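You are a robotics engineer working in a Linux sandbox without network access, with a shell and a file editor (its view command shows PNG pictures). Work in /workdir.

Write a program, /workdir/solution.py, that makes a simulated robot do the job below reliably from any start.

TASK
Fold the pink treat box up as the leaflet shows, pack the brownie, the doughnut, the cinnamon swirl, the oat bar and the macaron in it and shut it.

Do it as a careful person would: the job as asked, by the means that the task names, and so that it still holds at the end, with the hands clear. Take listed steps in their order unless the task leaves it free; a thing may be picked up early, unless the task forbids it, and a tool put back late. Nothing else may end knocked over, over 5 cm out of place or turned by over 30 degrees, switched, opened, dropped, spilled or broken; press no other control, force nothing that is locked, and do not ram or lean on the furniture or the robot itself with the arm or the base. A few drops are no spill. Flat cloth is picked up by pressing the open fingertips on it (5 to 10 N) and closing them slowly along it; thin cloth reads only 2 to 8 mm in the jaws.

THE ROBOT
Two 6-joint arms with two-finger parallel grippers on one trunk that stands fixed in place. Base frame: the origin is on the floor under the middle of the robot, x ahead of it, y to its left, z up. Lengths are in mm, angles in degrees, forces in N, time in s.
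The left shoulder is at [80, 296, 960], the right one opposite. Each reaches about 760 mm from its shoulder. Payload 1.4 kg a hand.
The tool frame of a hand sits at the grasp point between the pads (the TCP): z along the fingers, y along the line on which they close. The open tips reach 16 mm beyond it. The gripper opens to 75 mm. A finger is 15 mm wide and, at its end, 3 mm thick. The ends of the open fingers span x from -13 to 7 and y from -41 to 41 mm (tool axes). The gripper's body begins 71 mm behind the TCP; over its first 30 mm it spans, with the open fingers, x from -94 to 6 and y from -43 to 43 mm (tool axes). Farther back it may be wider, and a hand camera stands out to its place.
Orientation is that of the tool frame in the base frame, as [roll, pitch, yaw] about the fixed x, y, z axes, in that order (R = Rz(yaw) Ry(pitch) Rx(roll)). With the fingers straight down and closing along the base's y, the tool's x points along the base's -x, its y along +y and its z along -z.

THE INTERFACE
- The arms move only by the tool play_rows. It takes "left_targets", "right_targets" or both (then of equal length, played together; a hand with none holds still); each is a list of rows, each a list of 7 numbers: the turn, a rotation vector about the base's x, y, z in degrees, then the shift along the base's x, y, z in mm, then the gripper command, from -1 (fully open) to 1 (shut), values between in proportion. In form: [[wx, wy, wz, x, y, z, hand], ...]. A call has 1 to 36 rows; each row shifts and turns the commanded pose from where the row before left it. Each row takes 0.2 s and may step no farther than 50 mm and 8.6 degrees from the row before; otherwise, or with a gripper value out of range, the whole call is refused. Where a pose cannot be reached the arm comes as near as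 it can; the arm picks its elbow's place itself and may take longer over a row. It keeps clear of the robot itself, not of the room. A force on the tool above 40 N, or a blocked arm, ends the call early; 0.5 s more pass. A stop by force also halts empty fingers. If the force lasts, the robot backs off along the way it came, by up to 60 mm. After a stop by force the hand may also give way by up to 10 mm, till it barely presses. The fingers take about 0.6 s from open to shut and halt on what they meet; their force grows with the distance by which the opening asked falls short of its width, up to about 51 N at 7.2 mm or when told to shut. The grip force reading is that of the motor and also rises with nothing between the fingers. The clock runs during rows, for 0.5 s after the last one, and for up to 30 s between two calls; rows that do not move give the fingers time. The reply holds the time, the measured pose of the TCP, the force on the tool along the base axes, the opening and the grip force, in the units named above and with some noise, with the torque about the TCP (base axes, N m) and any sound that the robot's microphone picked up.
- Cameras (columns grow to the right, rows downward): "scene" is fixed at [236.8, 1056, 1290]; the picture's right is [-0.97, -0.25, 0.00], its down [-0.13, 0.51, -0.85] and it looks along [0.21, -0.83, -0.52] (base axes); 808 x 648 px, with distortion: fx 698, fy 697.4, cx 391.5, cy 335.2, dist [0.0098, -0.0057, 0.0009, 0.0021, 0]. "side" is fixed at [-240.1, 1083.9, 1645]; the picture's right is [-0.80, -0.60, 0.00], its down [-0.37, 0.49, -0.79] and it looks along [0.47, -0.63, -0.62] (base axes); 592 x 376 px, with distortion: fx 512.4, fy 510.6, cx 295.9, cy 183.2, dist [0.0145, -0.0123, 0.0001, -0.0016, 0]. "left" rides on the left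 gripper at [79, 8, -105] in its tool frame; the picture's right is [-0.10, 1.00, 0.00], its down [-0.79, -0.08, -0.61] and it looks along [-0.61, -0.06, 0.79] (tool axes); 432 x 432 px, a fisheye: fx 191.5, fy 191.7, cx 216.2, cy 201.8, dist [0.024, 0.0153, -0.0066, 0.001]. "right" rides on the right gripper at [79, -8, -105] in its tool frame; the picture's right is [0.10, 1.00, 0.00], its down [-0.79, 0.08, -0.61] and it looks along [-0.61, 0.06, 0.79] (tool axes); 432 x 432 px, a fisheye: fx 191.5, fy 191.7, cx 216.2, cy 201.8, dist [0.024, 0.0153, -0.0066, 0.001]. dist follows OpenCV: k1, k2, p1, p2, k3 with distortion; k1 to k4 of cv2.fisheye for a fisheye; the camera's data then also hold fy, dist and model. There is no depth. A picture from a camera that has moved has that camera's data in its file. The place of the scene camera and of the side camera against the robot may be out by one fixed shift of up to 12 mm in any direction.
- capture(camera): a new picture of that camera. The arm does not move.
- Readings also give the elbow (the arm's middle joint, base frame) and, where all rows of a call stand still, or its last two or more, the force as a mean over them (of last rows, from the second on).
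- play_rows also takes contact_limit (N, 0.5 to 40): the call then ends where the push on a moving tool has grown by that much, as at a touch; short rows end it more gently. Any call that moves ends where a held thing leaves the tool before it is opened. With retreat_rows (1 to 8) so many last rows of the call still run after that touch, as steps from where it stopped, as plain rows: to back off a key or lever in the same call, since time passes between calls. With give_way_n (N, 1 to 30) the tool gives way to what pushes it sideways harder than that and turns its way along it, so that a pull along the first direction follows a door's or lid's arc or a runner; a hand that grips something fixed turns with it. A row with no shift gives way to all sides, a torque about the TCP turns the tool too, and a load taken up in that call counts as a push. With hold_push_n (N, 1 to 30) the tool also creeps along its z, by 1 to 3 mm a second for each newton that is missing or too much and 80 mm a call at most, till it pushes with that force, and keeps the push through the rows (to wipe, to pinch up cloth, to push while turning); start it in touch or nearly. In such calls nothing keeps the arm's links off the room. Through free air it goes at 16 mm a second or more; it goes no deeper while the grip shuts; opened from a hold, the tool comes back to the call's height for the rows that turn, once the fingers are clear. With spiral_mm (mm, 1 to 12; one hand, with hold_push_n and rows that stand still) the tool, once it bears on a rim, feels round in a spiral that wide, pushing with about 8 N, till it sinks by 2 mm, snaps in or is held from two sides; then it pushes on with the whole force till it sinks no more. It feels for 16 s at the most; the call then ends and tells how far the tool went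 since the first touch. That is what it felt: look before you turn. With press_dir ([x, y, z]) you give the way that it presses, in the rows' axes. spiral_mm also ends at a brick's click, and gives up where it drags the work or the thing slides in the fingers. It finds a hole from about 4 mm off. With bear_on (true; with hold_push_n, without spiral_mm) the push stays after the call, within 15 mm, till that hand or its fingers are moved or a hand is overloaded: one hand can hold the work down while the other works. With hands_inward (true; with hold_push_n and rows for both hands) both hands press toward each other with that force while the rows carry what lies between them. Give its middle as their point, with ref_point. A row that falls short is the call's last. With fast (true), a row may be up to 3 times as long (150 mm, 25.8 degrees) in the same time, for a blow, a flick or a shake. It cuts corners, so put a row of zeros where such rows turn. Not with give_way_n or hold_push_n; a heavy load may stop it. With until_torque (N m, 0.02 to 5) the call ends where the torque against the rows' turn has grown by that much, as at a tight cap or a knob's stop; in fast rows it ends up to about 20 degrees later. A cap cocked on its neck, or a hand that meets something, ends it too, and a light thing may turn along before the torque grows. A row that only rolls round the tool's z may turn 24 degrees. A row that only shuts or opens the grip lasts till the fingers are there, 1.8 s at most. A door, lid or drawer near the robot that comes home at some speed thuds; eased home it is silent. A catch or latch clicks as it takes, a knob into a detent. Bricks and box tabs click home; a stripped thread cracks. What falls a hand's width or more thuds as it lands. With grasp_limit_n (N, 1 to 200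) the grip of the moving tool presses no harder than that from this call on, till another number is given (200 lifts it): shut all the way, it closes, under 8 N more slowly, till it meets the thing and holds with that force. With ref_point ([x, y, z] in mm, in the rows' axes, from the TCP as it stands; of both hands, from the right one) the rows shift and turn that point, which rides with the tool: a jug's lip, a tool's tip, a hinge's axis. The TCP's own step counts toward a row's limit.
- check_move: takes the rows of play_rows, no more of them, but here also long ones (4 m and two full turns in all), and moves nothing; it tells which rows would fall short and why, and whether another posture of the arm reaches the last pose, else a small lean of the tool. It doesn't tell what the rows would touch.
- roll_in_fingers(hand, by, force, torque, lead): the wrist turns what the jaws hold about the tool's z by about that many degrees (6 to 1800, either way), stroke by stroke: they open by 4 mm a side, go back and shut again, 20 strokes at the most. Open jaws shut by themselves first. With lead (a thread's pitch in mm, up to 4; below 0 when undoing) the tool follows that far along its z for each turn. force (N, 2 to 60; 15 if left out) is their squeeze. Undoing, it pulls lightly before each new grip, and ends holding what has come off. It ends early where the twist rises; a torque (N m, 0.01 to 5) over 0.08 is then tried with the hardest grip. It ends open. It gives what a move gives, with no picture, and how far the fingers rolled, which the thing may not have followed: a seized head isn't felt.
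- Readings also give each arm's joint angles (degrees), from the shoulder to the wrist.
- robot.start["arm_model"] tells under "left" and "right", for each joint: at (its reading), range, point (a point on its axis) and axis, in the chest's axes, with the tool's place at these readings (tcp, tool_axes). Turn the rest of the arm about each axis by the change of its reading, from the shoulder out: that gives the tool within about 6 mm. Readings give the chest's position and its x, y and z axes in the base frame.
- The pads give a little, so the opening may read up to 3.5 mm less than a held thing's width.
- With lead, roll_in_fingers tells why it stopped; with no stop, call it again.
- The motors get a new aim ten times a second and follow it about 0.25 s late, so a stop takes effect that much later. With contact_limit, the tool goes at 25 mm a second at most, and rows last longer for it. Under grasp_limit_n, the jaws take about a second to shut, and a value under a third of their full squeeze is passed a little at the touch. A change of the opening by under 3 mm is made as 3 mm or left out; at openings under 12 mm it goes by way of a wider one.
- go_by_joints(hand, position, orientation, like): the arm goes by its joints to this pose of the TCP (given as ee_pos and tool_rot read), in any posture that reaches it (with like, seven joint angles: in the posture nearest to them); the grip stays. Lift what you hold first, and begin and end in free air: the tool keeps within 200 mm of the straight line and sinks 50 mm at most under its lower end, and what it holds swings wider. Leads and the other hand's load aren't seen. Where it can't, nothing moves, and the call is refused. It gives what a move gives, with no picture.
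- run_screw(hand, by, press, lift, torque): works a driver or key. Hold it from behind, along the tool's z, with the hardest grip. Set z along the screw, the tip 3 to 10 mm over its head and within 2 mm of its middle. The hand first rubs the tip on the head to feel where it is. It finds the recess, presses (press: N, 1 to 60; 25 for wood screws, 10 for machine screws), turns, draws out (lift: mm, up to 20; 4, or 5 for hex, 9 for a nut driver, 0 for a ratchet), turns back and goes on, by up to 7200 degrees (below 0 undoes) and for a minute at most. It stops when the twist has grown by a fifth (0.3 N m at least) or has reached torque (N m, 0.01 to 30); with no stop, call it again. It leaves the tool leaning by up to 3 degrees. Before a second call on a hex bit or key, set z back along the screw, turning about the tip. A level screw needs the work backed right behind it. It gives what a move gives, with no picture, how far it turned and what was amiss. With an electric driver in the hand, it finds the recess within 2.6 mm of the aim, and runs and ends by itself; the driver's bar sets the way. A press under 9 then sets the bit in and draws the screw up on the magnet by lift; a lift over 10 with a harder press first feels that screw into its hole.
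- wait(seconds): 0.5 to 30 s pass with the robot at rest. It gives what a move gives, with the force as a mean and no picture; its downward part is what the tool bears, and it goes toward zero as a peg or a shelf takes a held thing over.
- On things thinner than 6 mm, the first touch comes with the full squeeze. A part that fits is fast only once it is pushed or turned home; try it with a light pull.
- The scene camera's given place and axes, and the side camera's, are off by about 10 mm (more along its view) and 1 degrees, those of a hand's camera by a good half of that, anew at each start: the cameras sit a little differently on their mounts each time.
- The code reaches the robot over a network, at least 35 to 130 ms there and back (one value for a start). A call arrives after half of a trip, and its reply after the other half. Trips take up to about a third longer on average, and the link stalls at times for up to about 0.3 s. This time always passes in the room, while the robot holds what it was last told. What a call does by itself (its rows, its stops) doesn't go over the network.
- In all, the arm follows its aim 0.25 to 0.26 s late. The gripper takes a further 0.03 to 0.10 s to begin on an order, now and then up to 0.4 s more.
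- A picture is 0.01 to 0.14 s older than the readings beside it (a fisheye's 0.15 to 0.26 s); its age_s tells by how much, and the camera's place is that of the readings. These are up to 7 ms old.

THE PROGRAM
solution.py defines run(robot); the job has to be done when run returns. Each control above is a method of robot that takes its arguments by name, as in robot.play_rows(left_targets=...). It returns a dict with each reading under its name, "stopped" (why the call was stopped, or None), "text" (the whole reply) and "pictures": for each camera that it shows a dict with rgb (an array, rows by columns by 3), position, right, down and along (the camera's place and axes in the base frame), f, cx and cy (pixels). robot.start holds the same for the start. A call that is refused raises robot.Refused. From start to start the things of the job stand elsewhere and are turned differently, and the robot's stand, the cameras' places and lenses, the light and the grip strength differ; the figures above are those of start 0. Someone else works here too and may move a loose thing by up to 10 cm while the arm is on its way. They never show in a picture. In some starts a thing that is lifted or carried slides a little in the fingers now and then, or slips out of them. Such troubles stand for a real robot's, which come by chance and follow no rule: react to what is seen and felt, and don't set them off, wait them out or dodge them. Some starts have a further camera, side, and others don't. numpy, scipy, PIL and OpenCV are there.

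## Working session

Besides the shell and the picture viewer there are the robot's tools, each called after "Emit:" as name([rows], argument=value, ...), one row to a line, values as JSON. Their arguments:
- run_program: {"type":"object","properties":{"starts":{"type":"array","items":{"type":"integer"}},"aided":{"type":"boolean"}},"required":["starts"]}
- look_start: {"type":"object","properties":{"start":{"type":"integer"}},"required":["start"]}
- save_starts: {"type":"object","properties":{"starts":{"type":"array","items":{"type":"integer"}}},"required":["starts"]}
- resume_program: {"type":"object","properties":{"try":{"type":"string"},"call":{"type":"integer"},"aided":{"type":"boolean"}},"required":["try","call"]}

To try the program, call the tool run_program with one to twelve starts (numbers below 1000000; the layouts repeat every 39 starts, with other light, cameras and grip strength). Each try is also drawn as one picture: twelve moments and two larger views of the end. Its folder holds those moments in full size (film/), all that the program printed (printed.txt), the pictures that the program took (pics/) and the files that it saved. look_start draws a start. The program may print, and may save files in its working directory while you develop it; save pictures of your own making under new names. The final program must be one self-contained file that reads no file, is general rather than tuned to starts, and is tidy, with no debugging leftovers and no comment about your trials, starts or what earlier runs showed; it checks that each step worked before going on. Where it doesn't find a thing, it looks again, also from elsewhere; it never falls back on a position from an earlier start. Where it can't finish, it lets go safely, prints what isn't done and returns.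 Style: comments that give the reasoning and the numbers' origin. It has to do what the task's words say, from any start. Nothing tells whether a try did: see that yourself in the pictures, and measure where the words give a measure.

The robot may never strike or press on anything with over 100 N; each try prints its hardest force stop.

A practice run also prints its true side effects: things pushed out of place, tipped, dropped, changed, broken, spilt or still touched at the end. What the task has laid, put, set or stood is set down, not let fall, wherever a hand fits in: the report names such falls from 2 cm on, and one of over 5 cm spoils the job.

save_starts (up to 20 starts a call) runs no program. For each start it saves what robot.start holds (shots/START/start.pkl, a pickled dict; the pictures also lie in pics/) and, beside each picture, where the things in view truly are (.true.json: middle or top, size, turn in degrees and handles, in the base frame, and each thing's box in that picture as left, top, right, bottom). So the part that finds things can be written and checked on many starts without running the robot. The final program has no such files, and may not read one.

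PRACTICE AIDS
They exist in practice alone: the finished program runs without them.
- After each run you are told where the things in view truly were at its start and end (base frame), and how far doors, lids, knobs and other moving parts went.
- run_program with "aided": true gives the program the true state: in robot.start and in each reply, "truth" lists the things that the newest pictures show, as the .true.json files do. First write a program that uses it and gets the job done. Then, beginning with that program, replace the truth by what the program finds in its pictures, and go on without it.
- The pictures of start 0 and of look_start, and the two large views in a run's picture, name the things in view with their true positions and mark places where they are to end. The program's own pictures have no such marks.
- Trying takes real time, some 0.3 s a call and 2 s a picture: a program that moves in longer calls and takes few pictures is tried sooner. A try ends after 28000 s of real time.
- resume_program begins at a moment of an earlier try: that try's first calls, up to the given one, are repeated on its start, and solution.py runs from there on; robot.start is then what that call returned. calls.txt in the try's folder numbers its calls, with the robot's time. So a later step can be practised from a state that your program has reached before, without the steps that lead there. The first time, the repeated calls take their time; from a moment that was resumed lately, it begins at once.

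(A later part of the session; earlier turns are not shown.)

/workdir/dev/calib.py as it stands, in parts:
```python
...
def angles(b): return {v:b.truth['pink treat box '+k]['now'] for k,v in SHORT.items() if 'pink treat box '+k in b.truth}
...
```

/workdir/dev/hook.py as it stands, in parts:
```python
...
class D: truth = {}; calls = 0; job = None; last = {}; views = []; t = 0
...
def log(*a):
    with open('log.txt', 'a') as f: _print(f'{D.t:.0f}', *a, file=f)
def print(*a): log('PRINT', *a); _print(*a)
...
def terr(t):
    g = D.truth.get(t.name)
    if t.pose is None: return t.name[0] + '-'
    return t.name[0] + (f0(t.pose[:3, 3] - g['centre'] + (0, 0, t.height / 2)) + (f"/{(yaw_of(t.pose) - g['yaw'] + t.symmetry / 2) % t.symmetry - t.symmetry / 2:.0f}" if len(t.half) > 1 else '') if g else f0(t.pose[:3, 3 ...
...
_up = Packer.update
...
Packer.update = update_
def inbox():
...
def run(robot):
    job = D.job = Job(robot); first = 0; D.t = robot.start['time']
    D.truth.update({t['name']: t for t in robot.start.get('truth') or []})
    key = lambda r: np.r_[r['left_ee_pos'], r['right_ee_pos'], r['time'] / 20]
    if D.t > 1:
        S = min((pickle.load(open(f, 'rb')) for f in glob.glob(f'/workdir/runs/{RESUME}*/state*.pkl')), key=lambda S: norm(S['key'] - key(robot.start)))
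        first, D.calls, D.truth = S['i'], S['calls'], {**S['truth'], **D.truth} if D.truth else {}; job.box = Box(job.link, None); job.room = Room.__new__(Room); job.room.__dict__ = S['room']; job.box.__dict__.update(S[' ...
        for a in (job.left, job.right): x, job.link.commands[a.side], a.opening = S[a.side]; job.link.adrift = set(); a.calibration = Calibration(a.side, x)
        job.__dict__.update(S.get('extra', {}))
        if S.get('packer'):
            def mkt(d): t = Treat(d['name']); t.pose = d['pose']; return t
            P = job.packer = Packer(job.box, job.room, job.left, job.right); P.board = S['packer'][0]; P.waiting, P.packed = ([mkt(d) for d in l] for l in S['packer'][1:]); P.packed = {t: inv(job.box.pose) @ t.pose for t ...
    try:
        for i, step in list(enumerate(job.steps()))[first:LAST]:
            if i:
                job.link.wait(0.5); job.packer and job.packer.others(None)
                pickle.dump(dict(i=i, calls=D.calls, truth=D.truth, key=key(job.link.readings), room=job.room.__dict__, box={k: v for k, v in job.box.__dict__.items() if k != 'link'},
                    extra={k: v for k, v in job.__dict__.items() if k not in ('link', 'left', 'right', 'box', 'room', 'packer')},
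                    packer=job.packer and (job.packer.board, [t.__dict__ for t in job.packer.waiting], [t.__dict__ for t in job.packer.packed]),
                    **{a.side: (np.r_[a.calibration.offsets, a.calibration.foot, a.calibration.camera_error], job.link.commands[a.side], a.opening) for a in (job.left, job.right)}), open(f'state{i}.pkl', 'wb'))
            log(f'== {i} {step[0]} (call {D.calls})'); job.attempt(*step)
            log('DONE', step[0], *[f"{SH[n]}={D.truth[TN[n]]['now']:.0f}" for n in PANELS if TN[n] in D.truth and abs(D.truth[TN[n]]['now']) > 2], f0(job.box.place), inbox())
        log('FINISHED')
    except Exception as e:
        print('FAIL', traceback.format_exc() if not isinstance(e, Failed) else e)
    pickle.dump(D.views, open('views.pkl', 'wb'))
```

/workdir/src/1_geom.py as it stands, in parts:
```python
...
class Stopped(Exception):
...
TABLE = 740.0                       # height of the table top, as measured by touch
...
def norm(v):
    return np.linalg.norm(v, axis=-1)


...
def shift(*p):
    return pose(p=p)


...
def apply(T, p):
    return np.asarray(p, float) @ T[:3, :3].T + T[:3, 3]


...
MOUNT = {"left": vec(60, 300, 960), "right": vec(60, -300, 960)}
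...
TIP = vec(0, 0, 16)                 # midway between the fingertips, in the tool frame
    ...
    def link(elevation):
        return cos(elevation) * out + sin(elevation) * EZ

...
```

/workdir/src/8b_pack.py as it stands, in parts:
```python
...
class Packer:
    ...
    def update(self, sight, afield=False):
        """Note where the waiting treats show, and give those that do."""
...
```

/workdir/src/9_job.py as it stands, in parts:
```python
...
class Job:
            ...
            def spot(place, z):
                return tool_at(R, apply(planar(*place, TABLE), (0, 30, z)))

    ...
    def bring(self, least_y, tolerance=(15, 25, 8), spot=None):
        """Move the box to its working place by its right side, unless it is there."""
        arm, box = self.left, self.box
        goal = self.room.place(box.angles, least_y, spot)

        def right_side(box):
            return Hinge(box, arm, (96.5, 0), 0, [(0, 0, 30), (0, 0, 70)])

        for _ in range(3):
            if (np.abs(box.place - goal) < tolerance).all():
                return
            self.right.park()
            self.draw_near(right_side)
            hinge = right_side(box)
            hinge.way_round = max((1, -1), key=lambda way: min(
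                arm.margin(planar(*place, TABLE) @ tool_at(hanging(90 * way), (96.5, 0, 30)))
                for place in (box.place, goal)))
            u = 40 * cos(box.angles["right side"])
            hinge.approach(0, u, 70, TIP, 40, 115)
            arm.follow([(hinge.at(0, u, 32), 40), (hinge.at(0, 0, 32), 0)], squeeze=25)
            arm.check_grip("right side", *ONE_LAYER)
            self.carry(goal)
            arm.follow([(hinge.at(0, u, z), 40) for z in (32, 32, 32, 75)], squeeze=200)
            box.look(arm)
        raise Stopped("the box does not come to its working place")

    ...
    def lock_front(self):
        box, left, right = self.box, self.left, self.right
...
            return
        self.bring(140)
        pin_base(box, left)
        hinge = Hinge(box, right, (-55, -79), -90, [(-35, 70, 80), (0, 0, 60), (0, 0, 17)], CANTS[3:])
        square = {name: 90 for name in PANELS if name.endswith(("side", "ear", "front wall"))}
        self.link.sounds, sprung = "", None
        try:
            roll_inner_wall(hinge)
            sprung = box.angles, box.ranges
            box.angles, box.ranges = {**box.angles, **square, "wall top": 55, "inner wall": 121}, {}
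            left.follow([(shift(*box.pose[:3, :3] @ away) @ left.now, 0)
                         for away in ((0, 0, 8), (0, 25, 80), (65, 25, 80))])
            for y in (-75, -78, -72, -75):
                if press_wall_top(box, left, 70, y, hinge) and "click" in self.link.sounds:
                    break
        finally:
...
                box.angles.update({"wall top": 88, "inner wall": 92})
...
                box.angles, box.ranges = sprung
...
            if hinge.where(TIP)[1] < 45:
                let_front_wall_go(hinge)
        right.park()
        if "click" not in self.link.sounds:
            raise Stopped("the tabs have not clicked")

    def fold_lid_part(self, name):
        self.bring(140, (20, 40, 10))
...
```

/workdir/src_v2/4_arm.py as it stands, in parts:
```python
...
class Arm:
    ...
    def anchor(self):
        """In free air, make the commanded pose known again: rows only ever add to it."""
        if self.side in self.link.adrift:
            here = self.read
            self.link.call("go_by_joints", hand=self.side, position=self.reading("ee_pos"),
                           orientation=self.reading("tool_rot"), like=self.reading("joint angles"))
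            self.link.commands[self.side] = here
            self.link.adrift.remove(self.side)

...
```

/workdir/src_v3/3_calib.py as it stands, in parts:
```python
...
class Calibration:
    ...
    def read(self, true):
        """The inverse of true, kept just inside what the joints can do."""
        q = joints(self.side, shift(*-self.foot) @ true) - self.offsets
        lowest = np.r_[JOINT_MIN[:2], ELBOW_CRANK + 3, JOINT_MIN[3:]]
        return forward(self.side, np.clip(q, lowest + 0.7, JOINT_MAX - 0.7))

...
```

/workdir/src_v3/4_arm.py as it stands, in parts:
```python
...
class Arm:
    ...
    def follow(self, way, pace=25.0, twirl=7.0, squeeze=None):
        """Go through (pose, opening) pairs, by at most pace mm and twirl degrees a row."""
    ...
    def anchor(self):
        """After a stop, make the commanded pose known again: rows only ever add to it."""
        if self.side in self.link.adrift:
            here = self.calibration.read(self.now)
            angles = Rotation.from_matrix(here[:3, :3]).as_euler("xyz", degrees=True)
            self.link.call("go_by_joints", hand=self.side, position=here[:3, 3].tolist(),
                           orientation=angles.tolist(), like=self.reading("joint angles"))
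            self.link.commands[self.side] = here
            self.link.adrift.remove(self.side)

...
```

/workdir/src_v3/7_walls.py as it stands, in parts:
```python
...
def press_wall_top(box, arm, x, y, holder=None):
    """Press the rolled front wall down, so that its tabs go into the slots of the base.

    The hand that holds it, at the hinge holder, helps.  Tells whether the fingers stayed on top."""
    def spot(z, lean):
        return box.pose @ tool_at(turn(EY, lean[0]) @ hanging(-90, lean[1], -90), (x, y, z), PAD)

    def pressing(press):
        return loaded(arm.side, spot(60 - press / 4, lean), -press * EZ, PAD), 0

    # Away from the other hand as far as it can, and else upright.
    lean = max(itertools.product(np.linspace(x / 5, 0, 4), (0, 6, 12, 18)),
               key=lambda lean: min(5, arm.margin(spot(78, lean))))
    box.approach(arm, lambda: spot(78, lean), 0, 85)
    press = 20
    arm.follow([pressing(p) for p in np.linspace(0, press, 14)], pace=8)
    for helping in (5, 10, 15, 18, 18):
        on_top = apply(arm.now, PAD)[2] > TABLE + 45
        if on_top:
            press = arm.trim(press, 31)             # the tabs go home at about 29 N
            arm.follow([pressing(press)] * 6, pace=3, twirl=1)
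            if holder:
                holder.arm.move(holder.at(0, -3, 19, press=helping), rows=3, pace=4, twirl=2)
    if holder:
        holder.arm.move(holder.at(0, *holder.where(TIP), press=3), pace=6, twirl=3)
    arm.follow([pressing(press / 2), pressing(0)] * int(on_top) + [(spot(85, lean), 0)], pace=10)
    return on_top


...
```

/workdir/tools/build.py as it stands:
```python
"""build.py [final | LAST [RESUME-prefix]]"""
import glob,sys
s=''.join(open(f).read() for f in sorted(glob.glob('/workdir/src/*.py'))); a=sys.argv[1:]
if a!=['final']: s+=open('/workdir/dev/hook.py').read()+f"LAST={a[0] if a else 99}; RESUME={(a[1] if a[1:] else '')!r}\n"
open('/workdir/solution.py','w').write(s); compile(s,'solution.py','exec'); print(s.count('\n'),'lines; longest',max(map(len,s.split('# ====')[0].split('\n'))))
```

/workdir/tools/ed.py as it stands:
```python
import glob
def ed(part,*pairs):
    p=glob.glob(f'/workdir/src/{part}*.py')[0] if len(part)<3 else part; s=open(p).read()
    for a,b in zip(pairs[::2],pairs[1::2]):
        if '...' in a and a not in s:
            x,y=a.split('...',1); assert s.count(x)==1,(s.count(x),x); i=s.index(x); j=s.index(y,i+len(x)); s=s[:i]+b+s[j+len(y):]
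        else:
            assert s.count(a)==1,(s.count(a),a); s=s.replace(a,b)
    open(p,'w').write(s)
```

```bash
cd /workdir; cat > /tmp/e.py <<'EOF'
exec(open('/workdir/tools/ed.py').read())
ed('9', '''        self.bring(140)
        pin_base''', '''        if box.angles["wall top"] > 80:             # a hand was stopped only after the click
            return
        self.bring(140)
        pin_base''',
'''            if sprung and "click" not in self.link.sounds:...for y in (10, 130)])
''', '''            if "click" in self.link.sounds:
                box.angles.update({"wall top": 88, "inner wall": 92})
            elif sprung:
                box.angles, box.ranges = sprung
            rise = TABLE + 90 - apply(left.now, TIP)[2]
            left.follow([(shift(0, y, rise) @ left.now, 0) for y in (10, 130)])
''',
'''not clicked")
        box.angles.update({"wall top": 88, "inner wall": 92})
''', '''not clicked")
''')
s=open('dev/hook.py').read()
a=s.index("def update_("); b=s.index("Packer.update = update_")
s=s[:a]+'''def update_(self, sight, **kw):
    r = _up(self, sight, **kw); log('  treats', f'c{D.calls}', *[f'{terr(t)}({"+" if t in r else "?"}{D.q[t.name]:.2f})' for t in self.waiting]); return r
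'''+s[b:]
s=s.replace("log('FAIL', traceback","print('FAIL', traceback")
open('dev/hook.py','w').write(s)
EOF
python3 /tmp/e.py; python3 tools/build.py 99 097; tools/lg 097_start2 3 'look|PRINT|carry' | cut -c1-130 | head -22;  tools/lg 097_start8 13 | cut -c1-130 | head -52
```

```text
2098 lines; longest 104
## 097_start2
225 look l bring+18 #15 d2 n225 a0.99 z0.2 err -4.9,-3.8,-0.7
228 look l bring+18 #16 d1 n181 a0.99 z0.2 err -4.7,-3.3,-0.6
235 m l carry+4 p160,-2,33 e-1,-0,1 F-6,1,-0 g2.3/25 | 469,191,1
238 look l bring+23 #17 d7 n220 a0.99 z1.4 err -3.6,-3.6,-0.5
241 look l bring+18 #18 d1 n247 a0.99 z1.8 err -3.5,-4.3,-0.5
244 look l bring+18 #19 d1 n215 a0.99 z1.8 err -3.3,-5.1,-0.7
252 m l carry+4 p95,0,34 e6,-3,2 F5,-1,4 g2.3/25 | 477,191,1
254 look l bring+23 #20 d9 n217 a0.99 z1.3 err -2.7,-3.3,-0.2
257 look l bring+18 #21 d3 n254 a0.99 z1.7 err -3.4,-5.5,-0.5
260 look l bring+18 #22 d1 n215 a0.99 z1.6 err -2.5,-5.7,-0.5
268 m l carry+4 p93,2,33 e6,-2,1 F4,-2,3 g2.3/26 | 477,191,1
271 look l bring+23 #23 d9 n217 a0.99 z1.8 err -3.0,-4.7,-0.4
271 PRINT fold the left side: the box does not come to its working place
291 look l bring+18 #24 d2 n254 a0.99 z1.0 err -3.6,-4.7,-0.4
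294 look l bring+18 #25 d2 n212 a0.99 z1.6 err -2.5,-5.8,-0.6
301 m l carry+4 p24,4,30 e-1,-0,-2 F3,0,-1 g2.3/26 | 407,193,0
304 look l bring+23 #26 d1 n184 a0.99 z0.9 err -4.2,-4.2,0.1
307 look l bring+18 #27 d1 n230 a0.99 z0.7 err -4.2,-4.6,0.0
310 look l bring+18 #28 d1 n188 a0.99 z0.2 err -4.3,-3.8,0.1
317 m l carry+4 p156,-1,32 e-2,-2,-0 F-6,2,1 g2.3/26 | 467,190,1
320 look l bring+23 #29 d3 n211 a0.99 z1.8 err -3.3,-3.8,-0.5
## 097_start8
1006 == 13 fold the lid's left wing (call 641)
1017 look l bring+18 #103 d5 n146 a0.99 z1.1 err -1.3,-2.4,-0.6
1020 look l bring+18 #104 d1 n102 a0.99 z1.0 err -0.8,-3.2,-0.6
1024 m l bring+19 p96,-0,35 e-0,-0,3 F3,-2,1 g2.4/26 | 403,143,2
1024 m l bring+20 p96,-0,35 e-0,-0,3 F4,-1,1 g2.4/26 | 403,143,2
1028 m l carry+4 p109,-19,36 e-1,-0,4 F-3,2,-0 g2.4/26 | 419,143,-9
1030 m l bring+22 p96,0,77 e-1,0,2 F5,-1,-2 g40.5/0 | 419,143,-9
1031 look l bring+23 #105 d3 n106 a0.99 z1.4 err -0.9,-4.1,-1.5
1035 look l stroke+7 #106 d6 n258 a0.98 z0.1 err 1.4,3.2,-0.0
1038 look l stroke+7 #107 d1 n260 a0.99 z-0.4 err 0.7,3.7,-0.0
1040 m l stroke+10 p-104,215,6 e-0,-0,4 F-0,0,1 g55.4/0 | 419,143,-9
1042 m l stroke+18 p-108,213,3 e-8,5,7 F-3,-1,12 g55.4/1 | 419,143,-9
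1043 m l stroke+18 p-108,213,3 e-22,9,8 F-4,-3,23 g55.7/2 | 419,143,-9
1044 m l stroke+18 p-108,213,3 e-26,10,8 F-3,-2,28 g55.7/1 | 419,143,-9
1046 m l stroke+20 p-120,213,1 e-16,12,10 F-6,-1,27 g31.6/6 | 420,143,-9
1048 m l stroke+26 p-117,213,5 e-39,6,17 F-6,-1,20 g29.5/0 | 420,143,-9
1050 m l stroke+26 p-114,213,8 e-63,3,39 F-7,-0,24 g28.8/0 | 420,143,-9
1052 m l stroke+31 p-118,215,32 e-1,0,3 F-1,0,0 g48.7/0 | 421,142,-9
1054 look l lift+14 #108 d4 n140 a0.99 z-0.0 err -0.7,3.0,-0.2 LW=1(0)
1057 look l stroke+7 #109 d2 n265 a0.99 z-0.5 err 0.1,3.5,-0.4 LW=3(0)
1060 look l stroke+7 #110 d1 n267 a0.99 z-0.1 err 0.3,4.0,-0.4 LW=5(0)
1062 m l stroke+10 p-105,215,7 e-2,0,5 F-2,0,1 g54.7/0 | 421,142,-9
1063 m l stroke+18 p-107,213,3 e-6,5,7 F-3,-2,13 g54.7/0 | 421,142,-9
1064 m l stroke+18 p-106,213,3 e-20,9,8 F-6,-2,25 g54.9/1 | 421,142,-9
1065 m l stroke+18 p-106,213,3 e-24,9,8 F-4,-2,29 g54.9/1 | 421,142,-9
1067 m l stroke+20 p-117,214,1 e-17,11,10 F-4,-1,22 g32.3/1 | 421,142,-9
1069 m l stroke+26 p-113,213,5 e-39,6,18 F-6,0,21 g28.3/0 | 421,142,-9
1071 m l stroke+26 p-110,212,8 e-63,3,39 F-6,-1,28 g27.6/0 | 421,142,-9
1074 m l stroke+31 p-115,215,31 e-1,0,3 F1,1,-1 g47.2/0 | 423,141,-10
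1074 look l lift+14 #111 d2 n142 a0.99 z0.1 err -0.4,2.7,0.3 LW=1(0)
1078 look l stroke+7 #112 d2 n267 a0.99 z-0.2 err 0.1,3.3,-0.1 LW=4(0)
1081 look l stroke+7 #113 d0 n268 a0.99 z-0.5 err 0.7,3.8,-0.0 LW=5(0)
1083 m l stroke+10 p-104,216,8 e-0,1,5 F-3,-1,1 g55.2/0 | 423,141,-10
1084 m l stroke+18 p-107,213,4 e-6,5,8 F-4,-1,11 g55.3/0 | 423,141,-10
1085 m l stroke+18 p-107,213,3 e-20,9,9 F-3,-2,27 g55.4/1 | 423,141,-10
1086 m l stroke+18 p-106,213,3 e-25,9,8 F-4,-2,25 g55.4/1 | 423,141,-10
1088 m l stroke+20 p-117,213,1 e-17,10,10 F-4,-0,18 g30.8/2 | 424,141,-10
1090 m l stroke+26 p-115,212,5 e-42,7,19 F-6,0,25 g29.4/0 | 424,141,-10
1092 m l stroke+26 p-112,212,8 e-64,3,40 F-6,-1,25 g28.8/0 | 424,141,-10
1095 m l stroke+31 p-117,214,31 e-1,-1,2 F0,0,-1 g48.6/0 | 425,141,-10
1096 look l lift+14 #114 d3 n128 a0.99 z0.3 err -0.1,1.6,-0.3 LW=2(0)
1100 look l stroke+7 #115 d2 n268 a0.99 z-0.6 err 0.9,2.6,-0.4 LW=5(0)
1102 look l stroke+7 #116 d0 n271 a0.99 z-0.6 err 1.3,2.7,-0.4 LW=4(0)
1104 m l stroke+10 p-105,215,8 e-1,0,5 F-1,-1,1 g54.6/0 | 425,141,-10
1105 m l stroke+18 p-106,213,4 e-5,5,8 F-3,-1,11 g54.6/1 | 425,141,-10
1107 m l stroke+18 p-105,212,3 e-18,8,9 F-3,-1,25 g54.7/1 | 425,141,-10
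1107 m l stroke+18 p-105,212,3 e-23,9,8 F-5,-1,27 g54.9/2 | 425,141,-10
1109 m l stroke+20 p-114,213,1 e-14,11,11 F-2,0,22 g35.1/1 | 426,141,-10
1111 m l stroke+26 p-112,212,5 e-40,6,18 F-7,1,19 g28.4/0 | 426,141,-10
1113 m l stroke+26 p-109,212,8 e-66,3,41 F-6,0,25 g27.7/0 | 426,141,-10
1116 m l stroke+31 p-112,215,31 e0,-0,2 F-1,-0,-0 g47.3/0 | 427,140,-11
```

```bash
cd /workdir; for r in runs/09[67]*; do echo -n "$(basename $r): free "; grep -E 'm l (bring\+1[89]|fold_ear\+2[0-1])' $r/log.txt | sed -E 's/.* e[-0-9]+,[-0-9]+,([-0-9]+) .*/\1/' | head -9 | tr '\n' ' '; echo -n ' | '; grep -E 'm l stroke\+10' $r/log.txt | sed -E 's/.* e[-0-9]+,[-0-9]+,([-0-9]+) .*/\1/' | head -26| tr '\n' ' '; echo; done; tools/lg 097_start8 1 'stroke.10|lift|pinch|PRINT' | cut -c1-120 | head -32;  tools/lg 097_start8 12 'flatten|overfold|PRINT|!' | cut -c1-120 | head -14; grep -c 'force' runs/097_start8/log.txt
```

```text
096_start14: free 0 1 1 -2 -1 -1 -1 -0 -0  | 1 0 -0 0 2 2 1 0 1 0 -0 -0 
096_start15: free -0 0 0 -2 -1 -1 -1 0 1  | 1 1 -0 0 1 1 1 1 1 1 0 0 
096_start17: free -1 0 1 -0 -0 1 -3 -2 -2  | 12 1 0 0 -0 -1 -0 2 2 2 2 -1 0 
096_start35: free -2 -1 -1 -1 -1 -0 -0 -1 1  | 2 2 0 -0 1 1 2 2 1 2 -0 0 
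096_start4: free -1 -1 -0 -1 0 0 0 -0 -0  | 2 1 -1 -0 1 1 2 1 1 1 0 0 
096_start9: free -1 -1 0 -0 -1 -1  | 2 2 -0 0 3 3 
097_start15: free -2 -1 1 -0 0 0 1 1 0  | 1 1 0 -0 1 1 2 1 1 1 0 1 
097_start17: free 0 -0 0 1 1 -0 0 0 0  | 17 1 -1 0 -0 0 2 2 2 2 -0 -1 
097_start2: free -2 -1 2 1 -1 -1 3 2 -1  | 1 1 -0 1 2 3 
097_start27: free -1 -2 2 2 2 -0 0 0 -1  | -0 -1 1 1 1 0 0 1 -1 -0 1 -1 
097_start37: free 1 -1 0 1 1 -0 -0 -0 -0  | 0 0 -0 -0 -0 1 1 1 2 1 1 -0 0 
097_start5: free -0 -1 0 0 -0 -0 -0 -0 1  | 1 1 -0 0 2 2 0 0 -0 0 1 0 
097_start8: free -0 -0 -1 1 0 1 1 0 0  | 1 0 0 0 -0 0 -0 1 2 2 3 3 3 3 4 5 5 5 5 4 4 6 5 4 4 4 
097_start9: free -1 -0 -1 1 -0 1 0 0 0  | 15 2 0 0 4 3 2 1 1 1 0 0 
## 097_start8
76 m l stroke+10 p120,-1,3 e8,-1,1 F4,-0,2 g63.6/0 | 430,240,17
92 look l lift+14 #5 d16 n243 a0.99 z-0.4 err 0.7,-0.8,-0.3 RS=10(10)
100 m l stroke+10 p121,-2,3 e9,-2,0 F5,-0,3 g64.1/0 | 411,238,15
114 look l lift+14 #8 d5 n229 a0.99 z0.3 err 3.7,-0.1,0.2 RS=23(11)
117 look l pinch+6 #9 d2 n164 a0.99 z-0.6 err 2.6,1.0,0.3 RS=21(11)
119 look l pinch+6 #10 d0 n183 a0.99 z-0.5 err 2.2,0.9,0.3 RS=11(11)
120 m l pinch+9 p121,0,6 e0,0,1 F0,-0,0 g63.0/0 | 404,236,14
121 m l pinch+18 p124,1,4 e1,1,2 F-1,0,3 g44.9/3 | 403,236,14 RS=13
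127 m l pinch+19 p96,1,37 e-1,1,-1 F2,-0,-1 g0.0/39 | 393,234,13 RS=11
128 m l pinch+20 p96,1,37 e-1,1,-1 F2,0,-1 g0.0/39 | 393,234,13
128 PRINT fold the right side: the right side is not between the fingers
154 m l stroke+10 p121,-1,3 e9,-1,0 F5,-1,3 g64.1/1 | 393,234,13
169 look l lift+14 #13 d12 n117 a0.99 z-0.1 err 2.7,-2.2,0.6 RS=26(27)
174 look l pinch+6 #14 d2 n170 a0.99 z-0.6 err 1.5,0.1,0.5 RS=25(27)
177 look l pinch+6 #15 d0 n170 a0.99 z-0.3 err 1.3,0.4,0.5 RS=25(27)
178 m l pinch+9 p120,1,6 e0,1,1 F-1,-1,1 g61.7/0 | 380,233,13
179 m l pinch+18 p121,0,4 e-1,0,2 F-2,0,4 g43.8/3 | 380,233,13 RS=29
184 m l pinch+19 p95,-1,35 e-2,-1,-1 F3,-0,-1 g2.5/24 | 378,231,14 z743 RS=87
185 m l pinch+20 p95,-1,35 e-2,-1,-1 F3,-1,-1 g2.5/24 | 378,231,14 z743
## 097_start8
884 m l overfold+4 p71,214,28 e-2,-1,4 F-0,-1,3 g2.5/27 | 370,105,9 z744 RW=122
885 m l overfold+5 p71,214,28 e-2,-1,4 F1,1,1 g2.5/26 | 370,105,9 z744
891 m l overfold+8 p90,214,76 e-1,-1,2 F1,0,-2 g40.2/0 | 371,107,9 RW=69
892 look l overfold+12 #90 d5 n177 a0.99 z0.0 err 0.1,0.4,0.1 RW=69(69)
895 look l flatten+4 #91 d1 n176 a0.99 z-0.8 err 1.3,0.9,0.3 RW=68(69)
897 look l flatten+4 #92 d0 n175 a0.99 z-1.1 err 1.2,1.2,0.4 RW=69(69)
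900 m l flatten+5 p89,220,3 e-3,-4,9 F-0,0,12 g74.9/0 | 371,107,9
906 m l flatten+19 p52,221,2 e36,-4,19 F3,-0,10 g3.1/12 | 356,101,14 RW=110
918 m l flatten+21 p87,214,71 e-1,-1,1 F1,0,-1 g74.8/0 | 356,100,14 RW=70
919 look l flatten+24 #93 d35 n157 a0.99 z-0.1 err 0.6,0.8,0.1 RW=70(70)
919 PRINT fold the lid's right wing: the right wing stands at only 70 degrees
971 m l overfold+4 p76,215,23 e-3,-0,2 F1,1,0 g2.4/26 | 406,141,2 RW=124
972 m l overfold+5 p76,215,23 e-3,-0,2 F0,1,-1 g2.4/26 | 406,141,2
0
```

Emit:
resume_program(try="097_start15", call=585, aided=true)

```text
start 15: the program ran to its end; ended at 1232 s after 140 calls; force stops 0; side effects: none; picture: runs/098_start15/film.png
truly, at the start (base frame, mm): pink treat box middle [401.0, 345.0, 741.0], turned 36.0 degrees; brownie middle [370.0, -119.0, 766.0], turned 13.0 degrees; pink treat box inside top [400.0, 346.0, 743.0], turned 36.0 degrees; doughnut middle [357.0, -35.0, 763.0], turned 9.0 degrees; cinnamon swirl middle [343.0, 49.0, 763.0], turned 49.0 degrees; oat bar middle [468.0, -80.0, 763.0], turned 96.0 degrees; macaron middle [449.0, 39.0, 764.0], turned 9.0 degrees; pink treat box left side middle [302.0, 272.0, 741.0], turned to 0.0 degrees (shut 90.0, open 0.0); pink treat box left back ear middle [240.0, 356.0, 741.0], turned to 0.0 degrees (shut 90.0, open 0.0); pink treat box left front ear middle [364.0, 187.0, 741.0], turned to -0.0 degrees (shut 90.0, open 0.0); pink treat box back wall middle [338.0, 430.0, 741.0], turned to -0.0 degrees (shut 90.0, open 0.0); pink treat box front wall middle [464.0, 260.0, 741.0], turned to -0.0 degrees (shut 90.0, open 0.0); pink treat box left lid wing middle [186.0, 447.0, 741.0], turned to 0.0 degrees (shut 90.0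, open 0.0); pink treat box wall top middle [482.0, 235.0, 741.0], turned to -0.0 degrees (shut 90.0, open 0.0); pink treat box inner wall middle [499.0, 212.0, 741.0], turned to -0.0 degrees (shut 90.0, open 0.0); pink treat box lid middle [279.0, 511.0, 741.0], turned to -0.0 degrees (shut 90.0, open 0.0)
truly, at the end (base frame, mm): pink treat box middle [385.0, 193.0, 741.0], turned -3.0 degrees; brownie middle [340.0, 176.0, 757.0], turned 88.0 degrees; pink treat box inside top [385.0, 195.0, 743.0], turned -3.0 degrees; doughnut middle [337.0, 240.0, 754.0], turned 22.0 degrees; cinnamon swirl middle [436.0, 231.0, 754.0], turned 1.0 degrees; oat bar middle [411.0, 171.0, 754.0], turned 176.0 degrees; macaron middle [385.0, 240.0, 755.0], turned -83.0 degrees; pink treat box left back ear middle [321.0, 272.0, 768.0], turned to 89.5 degrees (shut 90.0, open 0.0); pink treat box back wall middle [388.0, 273.0, 768.0], turned to 87.7 degrees (shut 90.0, open 0.0); pink treat box right back ear middle [456.0, 266.0, 768.0], turned to 89.5 degrees (shut 90.0, open 0.0); pink treat box lid middle [385.0, 200.0, 794.0], turned to 92.9 degrees (shut 90.0, open 0.0); pink treat box left lid wing middle [294.0, 201.0, 773.0], turned to 93.4 degrees (shut 90.0, open 0.0); pink treat box left side middle [288.0, 198.0, 768.0], turned to 89.4 degrees (shut 90.0, open 0.0); pink treat box right lid wing middle [474.0, 193.0, 774.0], turned to 98.8 degrees (shut 90.0, open 0.0); pink treat box right side middle [481.0, 189.0, 768.0], turned to 89.4 degrees (shut 90.0, open 0.0); pink treat box wall top middle [381.0, 117.0, 795.0], turned to 87.6 degrees (shut 90.0, open 0.0)
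truly, parts that move: pink treat box left side turns from 90 (shut) to 0 (open) degrees: 0 at the start, 0 to 134.3 on the way, 89.4 at the end; pink treat box left back ear turns from 90 (shut) to 0 (open) degrees: 0 at the start, -0.2 to 153.6 on the way, 89.5 at the end; pink treat box left front ear turns from 90 (shut) to 0 (open) degrees: -0 at the start, -0.3 to 152.2 on the way, 89.6 at the end; pink treat box back wall turns from 90 (shut) to 0 (open) degrees: -0 at the start, -0.6 to 90.5 on the way, 87.7 at the end; pink treat box front wall turns from 90 (shut) to 0 (open) degrees: -0 at the start, -0.1 to 91.2 on the way, 89.5 at the end; pink treat box left lid wing turns from 90 (shut) to 0 (open) degrees: 0 at the start, 0 to 158.5 on the way, 93.4 at the end; pink treat box wall top turns from 90 (shut) to 0 (open) degrees: -0 at the start, -0.2 to 91.5 on the way, 87.6 at the end; pink treat box inner wall turns from 90 (shut) to 0 (open) degrees: -0 at the start, -0 to 125.8 on the way, 91.6 at the end
```

```bash
cd /workdir; grep -E ' t l ' runs/097_start8/log.txt | sed -E 's/^([0-9]+) .* e([-0-9]+,[-0-9]+,[-0-9]+) .*/\1:\2/' | awk 'NR%4==0' | tr '\n' ' '; echo; grep go_by runs/097_start8/calls.txt | tr '\n' ';'; echo; grep -E 'm l stroke\+10' runs/097_start8/log.txt | sed -n '7,16p' | cut -c1-120; grep -E 'm l stroke\+10' runs/097_start9/log.txt | sed -n '1,6p' | cut -c1-120; cat src/3_calib.py; cat tools/strokes.py
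```

```text
19:0,-1,1 37:0,-1,2 70:-2,-0,2 116:0,-1,2 150:0,1,2 209:-1,-0,3 290:-0,1,1 333:2,-1,2 375:0,-1,2 433:2,-1,1 480:0,0,0 538:-1,-0,-0 592:-1,2,-1 653:-2,0,-1 753:-2,1,3 798:-2,0,5 845:-1,-2,5 894:-1,-0,4 940:-0,-1,6 982:-1,-0,5 1037:-2,-0,5 1080:-2,-1,4 1122:-2,-1,5 1179:-1,-1,7 1216:-2,-0,2 1260:-1,-1,3 1303:-2,-0,4 1355:-0,-0,4 1384:-1,-2,5 1424:-2,-1,5 1466:-2,-1,3 1508:-2,-1,4 1564:0,-1,5 1605:-2,-1,4 1648:-2,-0,4 1691:-2,0,4 
5 1.6 s go_by_joints;64 91.2 s go_by_joints;82 112.6 s go_by_joints;96 129.9 s go_by_joints;224 330.1 s go_by_joints;242 351.2 s go_by_joints;260 372.4 s go_by_joints;402 605.0 s go_by_joints;
360   m l stroke+10 p-114,-1,2 e-1,-1,-0 F-1,1,1 g64.0/0 | 490,250,2
382   m l stroke+10 p-113,-0,3 e-1,-0,1 F-2,-0,2 g64.0/0 | 500,252,3
439   m l stroke+10 p-19,-162,5 e1,-8,2 F-0,-2,3 g61.3/1 | 414,220,0
460   m l stroke+10 p-19,-162,5 e1,-8,2 F2,-2,4 g61.3/0 | 413,221,0
759   m l stroke+10 p-2,292,5 e-2,1,3 F2,2,-1 g54.0/0 | 408,138,0
780   m l stroke+10 p-2,292,5 e-2,1,3 F2,2,-0 g53.6/0 | 409,129,0
828   m l stroke+10 p103,214,6 e-0,-1,3 F3,1,-0 g55.2/0 | 408,117,1
852   m l stroke+10 p104,213,6 e-0,-2,3 F4,-1,-1 g55.2/0 | 391,113,5
1040   m l stroke+10 p-104,215,6 e-0,-0,4 F-0,0,1 g55.4/0 | 419,143,-9
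1062   m l stroke+10 p-105,215,7 e-2,0,5 F-2,0,1 g54.7/0 | 421,142,-9
77   m l stroke+10 p135,8,18 e23,8,15 F0,-3,17 g63.2/0 | 459,259,-37
100   m l stroke+10 p120,1,5 e7,1,2 F1,-1,3 g63.2/0 | 455,262,-38
253   m l stroke+10 p-123,0,3 e-10,0,0 F-3,1,6 g63.6/1 | 461,190,-1
274   m l stroke+10 p-122,0,3 e-10,0,0 F-4,1,5 g63.6/1 | 464,190,-1
332   m l stroke+10 p-20,-163,6 e0,-9,4 F3,-4,6 g61.5/0 | 410,191,0
354   m l stroke+10 p-19,-162,6 e1,-8,3 F2,-2,6 g61.2/1 | 410,193,-1
# ---------------------------------------------------------------------------- calibration

class Calibration:
    """How an arm truly differs from its readings."""

    # Expected errors: six joint offsets, shift of the arm's foot, turn and shift of its camera.
    SIGMA = vec(1.5, 1, 1, 3, 3, 3, 8, 8, 8, 0.5, 0.5, 0.5, 5, 5, 5)

    def __init__(self, side, x=np.zeros(15)):
        self.side, self.offsets, self.foot, self.camera_error = side, x[:6], x[6:9], x[9:15]

    def true(self, read):
        return shift(*self.foot) @ forward(self.side, joints(self.side, read) + self.offsets)

    def read(self, true):
        """The inverse of true, kept just inside what the joints can do."""
        q = joints(self.side, shift(*-self.foot) @ true) - self.offsets
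        lowest = np.r_[JOINT_MIN[:2], ELBOW_CRANK + 3, JOINT_MIN[3:]]
        return forward(self.side, np.clip(q, lowest + 0.7, JOINT_MAX - 0.7))

    def camera(self, read_tool, read_camera):
        """The true pose of the hand camera."""
        return (self.true(read_tool) @ shift(*self.camera_error[3:]) @ inv(read_tool)
                @ read_camera @ pose(turn(self.camera_error[:3])))


OPEN_TIPS = np.array([(4.5, -39.5, 16), (4.5, 39.5, 16)])    # their corners that the camera sees


def find_fingertips(views, tool):
    """Pixels of the two open fingertips: the ends of what is dark in the mean of many views."""
    light = np.mean([view.rgb.max(axis=2) for view in views], axis=0)
    rows, columns = np.indices(light.shape)
    tips = []
    for u, v in views[0].project(apply(tool, OPEN_TIPS)):
        window = (abs(columns - u) < 22) & (abs(rows - v - 8) < 30)
        dark, bright = np.percentile(light[window], [5, 60])
        _, labels, stats, _ = cv2.connectedComponentsWithStats(
            np.uint8(window & (light < (dark + bright) / 2)))
        finger = labels == 1 + stats[1:, cv2.CC_STAT_AREA].argmax()
        top = rows[finger].min()
        tips.append((columns[finger & (rows < top + 3)].mean(), top - 0.5))
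    return np.array(tips)


def calibrate(side, shots, box, angles, box_sigma):
    """Calibration and the blank's pose from (view, read tool pose) pairs of the blank.

    Each outline gives the camera's pose against the blank; the fingertips tie the camera to the
    tool.  The second round starts from the first one's result, so it may search more narrowly."""
    views, tools = zip(*shots)
    cameras, tips = [view.pose for view in views], find_fingertips(views, tools[0])
    sigma, bent = np.r_[Calibration.SIGMA, box_sigma], {n: 4 for n in angles if angles[n]}

    def place(x):
        calibration = Calibration(side, x)
        for view, tool, camera in zip(views, tools, cameras):
            view.pose = calibration.camera(tool, camera)
        return calibration, box @ planar(*x[15:])

    def misses(x):
        calibration, blank = place(x)
        errors = [inv(views[i].pose) @ blank @ seen for i, seen in sightings]
        pixels = views[0].project(apply(calibration.true(tools[0]), OPEN_TIPS))
        return np.r_[np.ravel([(rotvec(e) / 0.3, e[:3, 3]) for e in errors]),
                     (pixels - tips).ravel() / 0.7, x / sigma]

    x = np.zeros(len(sigma))
    for slack, reaches in ((4, (20, 14, 9, 5, 3)), (2, (8, 5, 3, 3))):
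        blank, sightings = place(x)[1], []
        for i, view in enumerate(views):
            near = fit_area([view], blank, angles, {})[0]
            seen, _, count = view.fit_outline(near, angles, slack * vec(1, 1, 1, 5, 5, 5), bent,
                                              reaches)
            if count > 80:
                sightings.append((i, inv(seen) @ view.pose))
        if len(sightings) < 5:
            raise Stopped(f"the {side} camera does not show the blank well enough")
        x = least_squares(misses, x, loss="cauchy", f_scale=2 * slack - 2).x
    if np.median(np.abs(misses(x)[:6 * len(sightings)])) > 1.5:
        raise Stopped(f"the {side} camera's views of the blank disagree")
    return place(x)


import sys,glob,re
for f in sorted(sum([glob.glob(f'/workdir/runs/{a}*/log.txt') for a in sys.argv[1:]],[])):
    out=[]; cur=''
    for l in open(f):
        m=re.search(r'== (\d+)',l)
        if m: cur=f' [{m[1]}]'
        m=re.search(r'look l lift.*=(-?\d+)(\((-?\d+)\))?',l)
        if m: out.append(cur+' '+(m[3] or m[1])); cur=''
        if '! stopped' in l and 'force' in l: out.append('F')
    print(f.split('/')[3],''.join(out))
```

```bash
cd /workdir; awk '$1>=596 && $1<=760' runs/097_start8/log.txt | grep -E ' [mt] l |!|==' | cut -c1-100 | head -50; sed -n '400,403p' runs/097_start8/calls.txt; ls runs/097_start8; grep -E '^7[0-9] |^8[0-9] ' runs/097_start9/log.txt | cut -c1-130 | head -8
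```

```text
596   t l pin_base+5 p6,16,61 e1,1,1 F-0,-1,1 g0.0/39 | 423,221,-3
600   m l pin_base+6 p6,18,0 e-7,-15,17 F-0,1,20 g0.0/39 | 423,221,-3
630   m l raise_front+7 p2,37,89 e0,-0,-2 F1,-1,-0 g0.0/38 | 423,222,-3
632 == 10 lock the front wall (call 416)
636   t l bring+18 p105,-0,116 e1,-0,1 F-4,1,0 g40.0/0 | 423,222,-3
638   t l bring+18 p104,-2,72 e0,-2,2 F1,-0,1 g40.0/0 | 423,222,-3
641   m l bring+19 p96,-1,32 e-0,-1,0 F-2,1,-0 g11.1/0 | 419,223,-3
642   m l bring+20 p96,-1,33 e-1,-1,1 F0,-0,2 g2.4/26 | 423,221,-3 RS=90
643   m l bring+20 p96,-1,33 e-0,-1,1 F0,-0,-0 g2.4/26 | 423,221,-3
646   m l carry+4 p84,-78,33 e1,1,1 F-3,2,0 g2.4/26 | 408,144,0
648   m l bring+22 p104,0,73 e0,0,-2 F-0,-0,-1 g40.5/0 | 408,144,0 RS=80
653   t l pin_base+5 p3,15,114 e-2,0,-1 F4,-1,-0 g0.0/35 | 408,144,0
656   t l pin_base+5 p6,17,61 e1,2,1 F-0,-1,1 g0.0/36 | 408,144,0
660   m l pin_base+6 p6,17,0 e-4,-17,17 F-0,2,22 g0.0/35 | 408,144,0
704   m l lock_front+11 p68,41,82 e-1,-0,1 F-4,-1,-0 g0.0/35 | 408,141,0 RFE=90 WT=59 IW=120
709   t l press_wall_top+13 p71,-72,86 e1,0,1 F-3,3,-0 g0.0/36 | 408,141,0
713   t l press_wall_top+13 p70,-71,76 e-0,1,-1 F4,-2,-0 g0.0/36 | 408,141,0
718   m l press_wall_top+15 p68,-70,57 e-7,1,18 F1,-1,24 g0.0/35 | 408,142,0
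720   m l press_wall_top+20 p68,-70,57 e-8,1,22 F1,-1,26 g0.0/35 | 408,142,0
724   m l press_wall_top+20 p68,-70,55 e-10,1,25 F-1,-1,28 g0.0/35 | 408,142,0
727   m l press_wall_top+20 p68,-69,54 e-10,1,26 F0,0,29 g0.0/35 | 408,142,0 WT=69 IW=111
728   ! heard : click, click
730   m l press_wall_top+20 p67,-69,53 e-11,1,26 F0,0,28 g0.0/36 | 408,142,0 RS=89 LS=89
733   m l press_wall_top+20 p68,-68,52 e-11,2,26 F0,0,29 g0.0/36 | 408,142,0 WT=92 IW=89
737   m l press_wall_top+25 p70,-72,89 e0,-0,5 F-2,2,0 g0.0/35 | 408,142,0
740   m l lock_front+19 p68,57,104 e-1,-1,4 F-2,2,1 g0.0/35 | 408,142,0
749 == 11 fold the lid's flap (call 478)
753   t l stroke+7 p-2,303,83 e-2,1,3 F3,1,0 g54.0/0 | 408,142,0
756   t l stroke+7 p-1,302,33 e-1,-0,5 F1,-0,0 g54.0/0 | 408,142,0
759   m l stroke+10 p-2,292,5 e-2,1,3 F2,2,-1 g54.0/0 | 408,138,0
760   m l stroke+18 p-1,293,2 e-4,6,9 F1,3,9 g54.0/0 | 408,135,0
400 599.5 s play_rows
401 604.1 s play_rows
402 605.0 s go_by_joints
403 606.0 s wait
calls.txt
film
film.png
log.txt
pics
printed.txt
solution.py
state1.pkl
state10.pkl
state11.pkl
state12.pkl
state13.pkl
state2.pkl
state3.pkl
state4.pkl
state5.pkl
state6.pkl
state7.pkl
state8.pkl
state9.pkl
views.pkl
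70   t l stroke+7 p123,-0,80 e-0,-0,0 F-1,-0,-0 g63.2/0 | 459,259,-37
71   look l stroke+7 #3 d2 n183 a0.99 z0.2 err 9.8,-2.1,-0.5
73   t l stroke+7 p120,-2,27 e-4,-2,-2 F-0,-1,-1 g63.2/0 | 459,259,-37
74   look l stroke+7 #4 d3 n169 a0.99 z1.5 err 12.0,-3.4,-0.4
77   m l stroke+10 p135,8,18 e23,8,15 F0,-3,17 g63.2/0 | 459,259,-37
78   m l stroke+18 p116,-0,2 e16,8,10 F-2,-1,12 g63.2/0 | 459,259,-37
79   m l stroke+18 p113,-2,-1 e34,15,15 F1,-2,19 g63.2/2 | 459,259,-37
80   m l stroke+18 p112,-2,-2 e41,19,18 F3,-1,24 g63.2/1 | 459,259,-37
```

```bash
cd /workdir; cat > /tmp/e.py <<'EOF'
exec(open('/workdir/tools/ed.py').read())
ed('9', '''        for _ in range(3):
            if (np.abs(box.place - goal) < tolerance).all():''', '''        for slack in (1, 1.5, 2, 3):
            if (np.abs(box.place - goal) / tolerance < slack).all():''')
ed('4', '''        """After a stop, make the commanded pose known again: rows only ever add to it."""
        if self.side in self.link.adrift:''', '''        """In free air, make the commanded pose known again: rows only ever add to it.

        A stop shifts it, and so may a long, hard push."""
        if self.side in self.link.adrift or norm((self.now - self.target)[:3, 3]) > 3:''')
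ed('7', '''[(spot(85, lean), 0)], pace=10)
''', '''[(spot(85, lean), 0)], pace=10)
    arm.link.adrift.update(MOUNT)
''')
EOF
python3 /tmp/e.py; python3 tools/build.py 99 097; grep -E '== 1[01] ' runs/097_start[28]/log.txt
```

```text
2101 lines; longest 104
runs/097_start2/log.txt:609 == 10 lock the front wall (call 380)
runs/097_start8/log.txt:632 == 10 lock the front wall (call 416)
runs/097_start8/log.txt:749 == 11 fold the lid's flap (call 478)
```

Emit:
resume_program(try="097_start17", call=588, aided=true)

```text
start 17: the program ran to its end; ended at 1296 s after 169 calls; force stops 0; side effects: none; picture: runs/099_start17/film.png
truly, at the start (base frame, mm): pink treat box middle [428.0, 274.0, 741.0], turned -22.0 degrees; brownie middle [621.0, -5.0, 766.0], turned 132.0 degrees; pink treat box inside top [429.0, 275.0, 743.0], turned -22.0 degrees; doughnut middle [555.0, -57.0, 763.0], turned 128.0 degrees; cinnamon swirl middle [487.0, -110.0, 763.0], turned 168.0 degrees; oat bar middle [539.0, 62.0, 763.0], turned -145.0 degrees; macaron middle [445.0, -12.0, 764.0], turned 128.0 degrees; pink treat box front wall middle [389.0, 175.0, 741.0], turned to -0.0 degrees (shut 90.0, open 0.0); pink treat box wall top middle [378.0, 148.0, 741.0], turned to -0.0 degrees (shut 90.0, open 0.0); pink treat box left front ear middle [275.0, 222.0, 741.0], turned to -0.0 degrees (shut 90.0, open 0.0); pink treat box inner wall middle [367.0, 120.0, 741.0], turned to -0.0 degrees (shut 90.0, open 0.0); pink treat box left side middle [314.0, 319.0, 741.0], turned to 0.0 degrees (shut 90.0, open 0.0); pink treat box right front ear middle [503.0, 130.0, 741.0], turned to -0.0 degrees (shut 90.0, open 0.0); pink treat box right side middle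 [543.0, 228.0, 741.0], turned to 0.0 degrees (shut 90.0, open 0.0); pink treat box back wall middle [467.0, 372.0, 741.0], turned to -0.0 degrees (shut 90.0, open 0.0); pink treat box left back ear middle [353.0, 417.0, 741.0], turned to 0.0 degrees (shut 90.0, open 0.0)
truly, at the end (base frame, mm): pink treat box middle [360.0, 140.0, 741.0], turned -1.0 degrees; brownie middle [315.0, 122.0, 757.0], turned 179.0 degrees; pink treat box inside top [360.0, 142.0, 743.0], turned -1.0 degrees; doughnut middle [306.0, 185.0, 754.0], turned -97.0 degrees; cinnamon swirl middle [413.0, 176.0, 754.0], turned 16.0 degrees; oat bar middle [401.0, 119.0, 754.0], turned 179.0 degrees; macaron middle [359.0, 185.0, 755.0], turned 37.0 degrees; pink treat box left back ear middle [294.0, 218.0, 768.0], turned to 89.5 degrees (shut 90.0, open 0.0); pink treat box back wall middle [362.0, 221.0, 768.0], turned to 87.8 degrees (shut 90.0, open 0.0); pink treat box right back ear middle [429.0, 215.0, 768.0], turned to 89.5 degrees (shut 90.0, open 0.0); pink treat box lid middle [360.0, 147.0, 794.0], turned to 92.5 degrees (shut 90.0, open 0.0); pink treat box left lid wing middle [270.0, 146.0, 774.0], turned to 96.1 degrees (shut 90.0, open 0.0); pink treat box left side middle [263.0, 143.0, 768.0], turned to 89.3 degrees (shut 90.0, open 0.0); pink treat box right lid wing middle [448.0, 142.0, 774.0], turned to 100.0 degrees (shut 90.0, open 0.0); pink treat box right side middle [456.0, 138.0, 768.0], turned to 89.6 degrees (shut 90.0, open 0.0); pink treat box wall top middle [358.0, 64.0, 795.0], turned to 88.6 degrees (shut 90.0, open 0.0)
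truly, parts that move: pink treat box front wall turns from 90 (shut) to 0 (open) degrees: -0 at the start, -0.1 to 90.8 on the way, 89.5 at the end; pink treat box wall top turns from 90 (shut) to 0 (open) degrees: -0 at the start, -0 to 90 on the way, 88.6 at the end; pink treat box left front ear turns from 90 (shut) to 0 (open) degrees: -0 at the start, -0.9 to 155 on the way, 89.6 at the end; pink treat box inner wall turns from 90 (shut) to 0 (open) degrees: -0 at the start, -0 to 123.9 on the way, 90.6 at the end; pink treat box left side turns from 90 (shut) to 0 (open) degrees: 0 at the start, 0 to 134.9 on the way, 89.3 at the end; pink treat box right front ear turns from 90 (shut) to 0 (open) degrees: -0 at the start, -0.5 to 154.2 on the way, 89.6 at the end; pink treat box right side turns from 90 (shut) to 0 (open) degrees: 0 at the start, 0 to 134.6 on the way, 89.6 at the end; pink treat box back wall turns from 90 (shut) to 0 (open) degrees: -0 at the start, -0.8 to 90.5 on the way, 87.8 at the end
```

```bash
cd /workdir; rm -rf src_v3; cp -r src src_v3; grep -E 'treats|rake' runs/099_start17/log.txt | cut -c1-140; grep -h treats runs/097_start{17,37,5,27,9}/log.txt | cut -c1-150
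```

```text
972   treats c596 m18,-8,0(+0.81) c17,-4,0(+0.58) d17,-6,0(+0.64) o18,-8,0/-0(+0.66) b15,-7,0/2(+0.64)
986   treats c600 m18,-9,0(+0.87) c17,-4,0(?0.41) d18,-8,0(+0.63) o18,-8,0/-0(?0.04) b15,-7,0/2(?0.52)
1023   treats c620 c16,-3,0(+0.45) d14,-5,0(+0.65) o13,-11,0/2(+0.57) b15,-7,0/2(?0.56)
1061   treats c639 c16,-3,0(?0.09) o11,-9,0/-0(+0.56) b14,-3,0/-3(+0.62)
1095   treats c658 c16,-1,0(+0.55) b14,-3,0/-3(?0.00)
1122   treats c676 c21,-3,0(+0.56) b14,-8,0/0(+0.64)
1134   treats c680 c17,-6,0(+0.54) b14,-8,0/0(?0.02)
1174   m r rake+12 p246,-172,67 e0,-0,-3 F1,1,-1 g21.8/0 | 363,164,-1
1178   treats c702 b17,-5,0/-2(+0.77)
1182   treats c705 b17,-6,0/-1(+0.75)
970   treats c595 m18,-10,0(q0.82) c20,-2,0(q0.56) d18,-9,0(q0.68) o19,-11,0/0(q0.68) b16,-10,0/-3(q0.63)
983   treats c599 m17,-10,0(q0.86) c20,-2,0(q0.43) d16,-10,0(q0.64) o19,-11,0/0(q0.02) b16,-10,0/-3(q0.53)
970   treats c611 m10,-10,0(q0.79) c14,-8,0(q0.56) d12,-8,0(q0.57) o12,-8,0/-2(q0.61) b14,-9,0/-0(q0.68)
982   treats c615 m13,-15,0(q0.78) c13,-11,0(q0.57) d12,-8,0(q0.47) o12,-8,0/-2(q0.17) b14,-9,0/-0(q0.07)
998   treats c630 m10,-4,0(q0.79) c10,-4,0(q0.56) d8,-4,0(q0.57) o-(q0.27) b11,-6,0/5(q0.85)
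1011   treats c609 m-7,-2,0(q0.82) c-5,-2,0(q0.57) d-8,-2,0(q0.60) o-(q0.36) b-6,-4,0/2(q0.58)
1048   treats c648 m14,-2,0(q0.72) c19,-2,0(q0.49) d13,-2,0(q0.60) o15,-1,0/2(q0.68) b17,-2,0/-0(q0.86)
1056   treats c651 m12,1,0(q0.78) c7,-2,0(q0.38) d10,-1,0(q0.64) o15,-1,0/2(q0.46) b17,-2,0/-0(q0.01)
```

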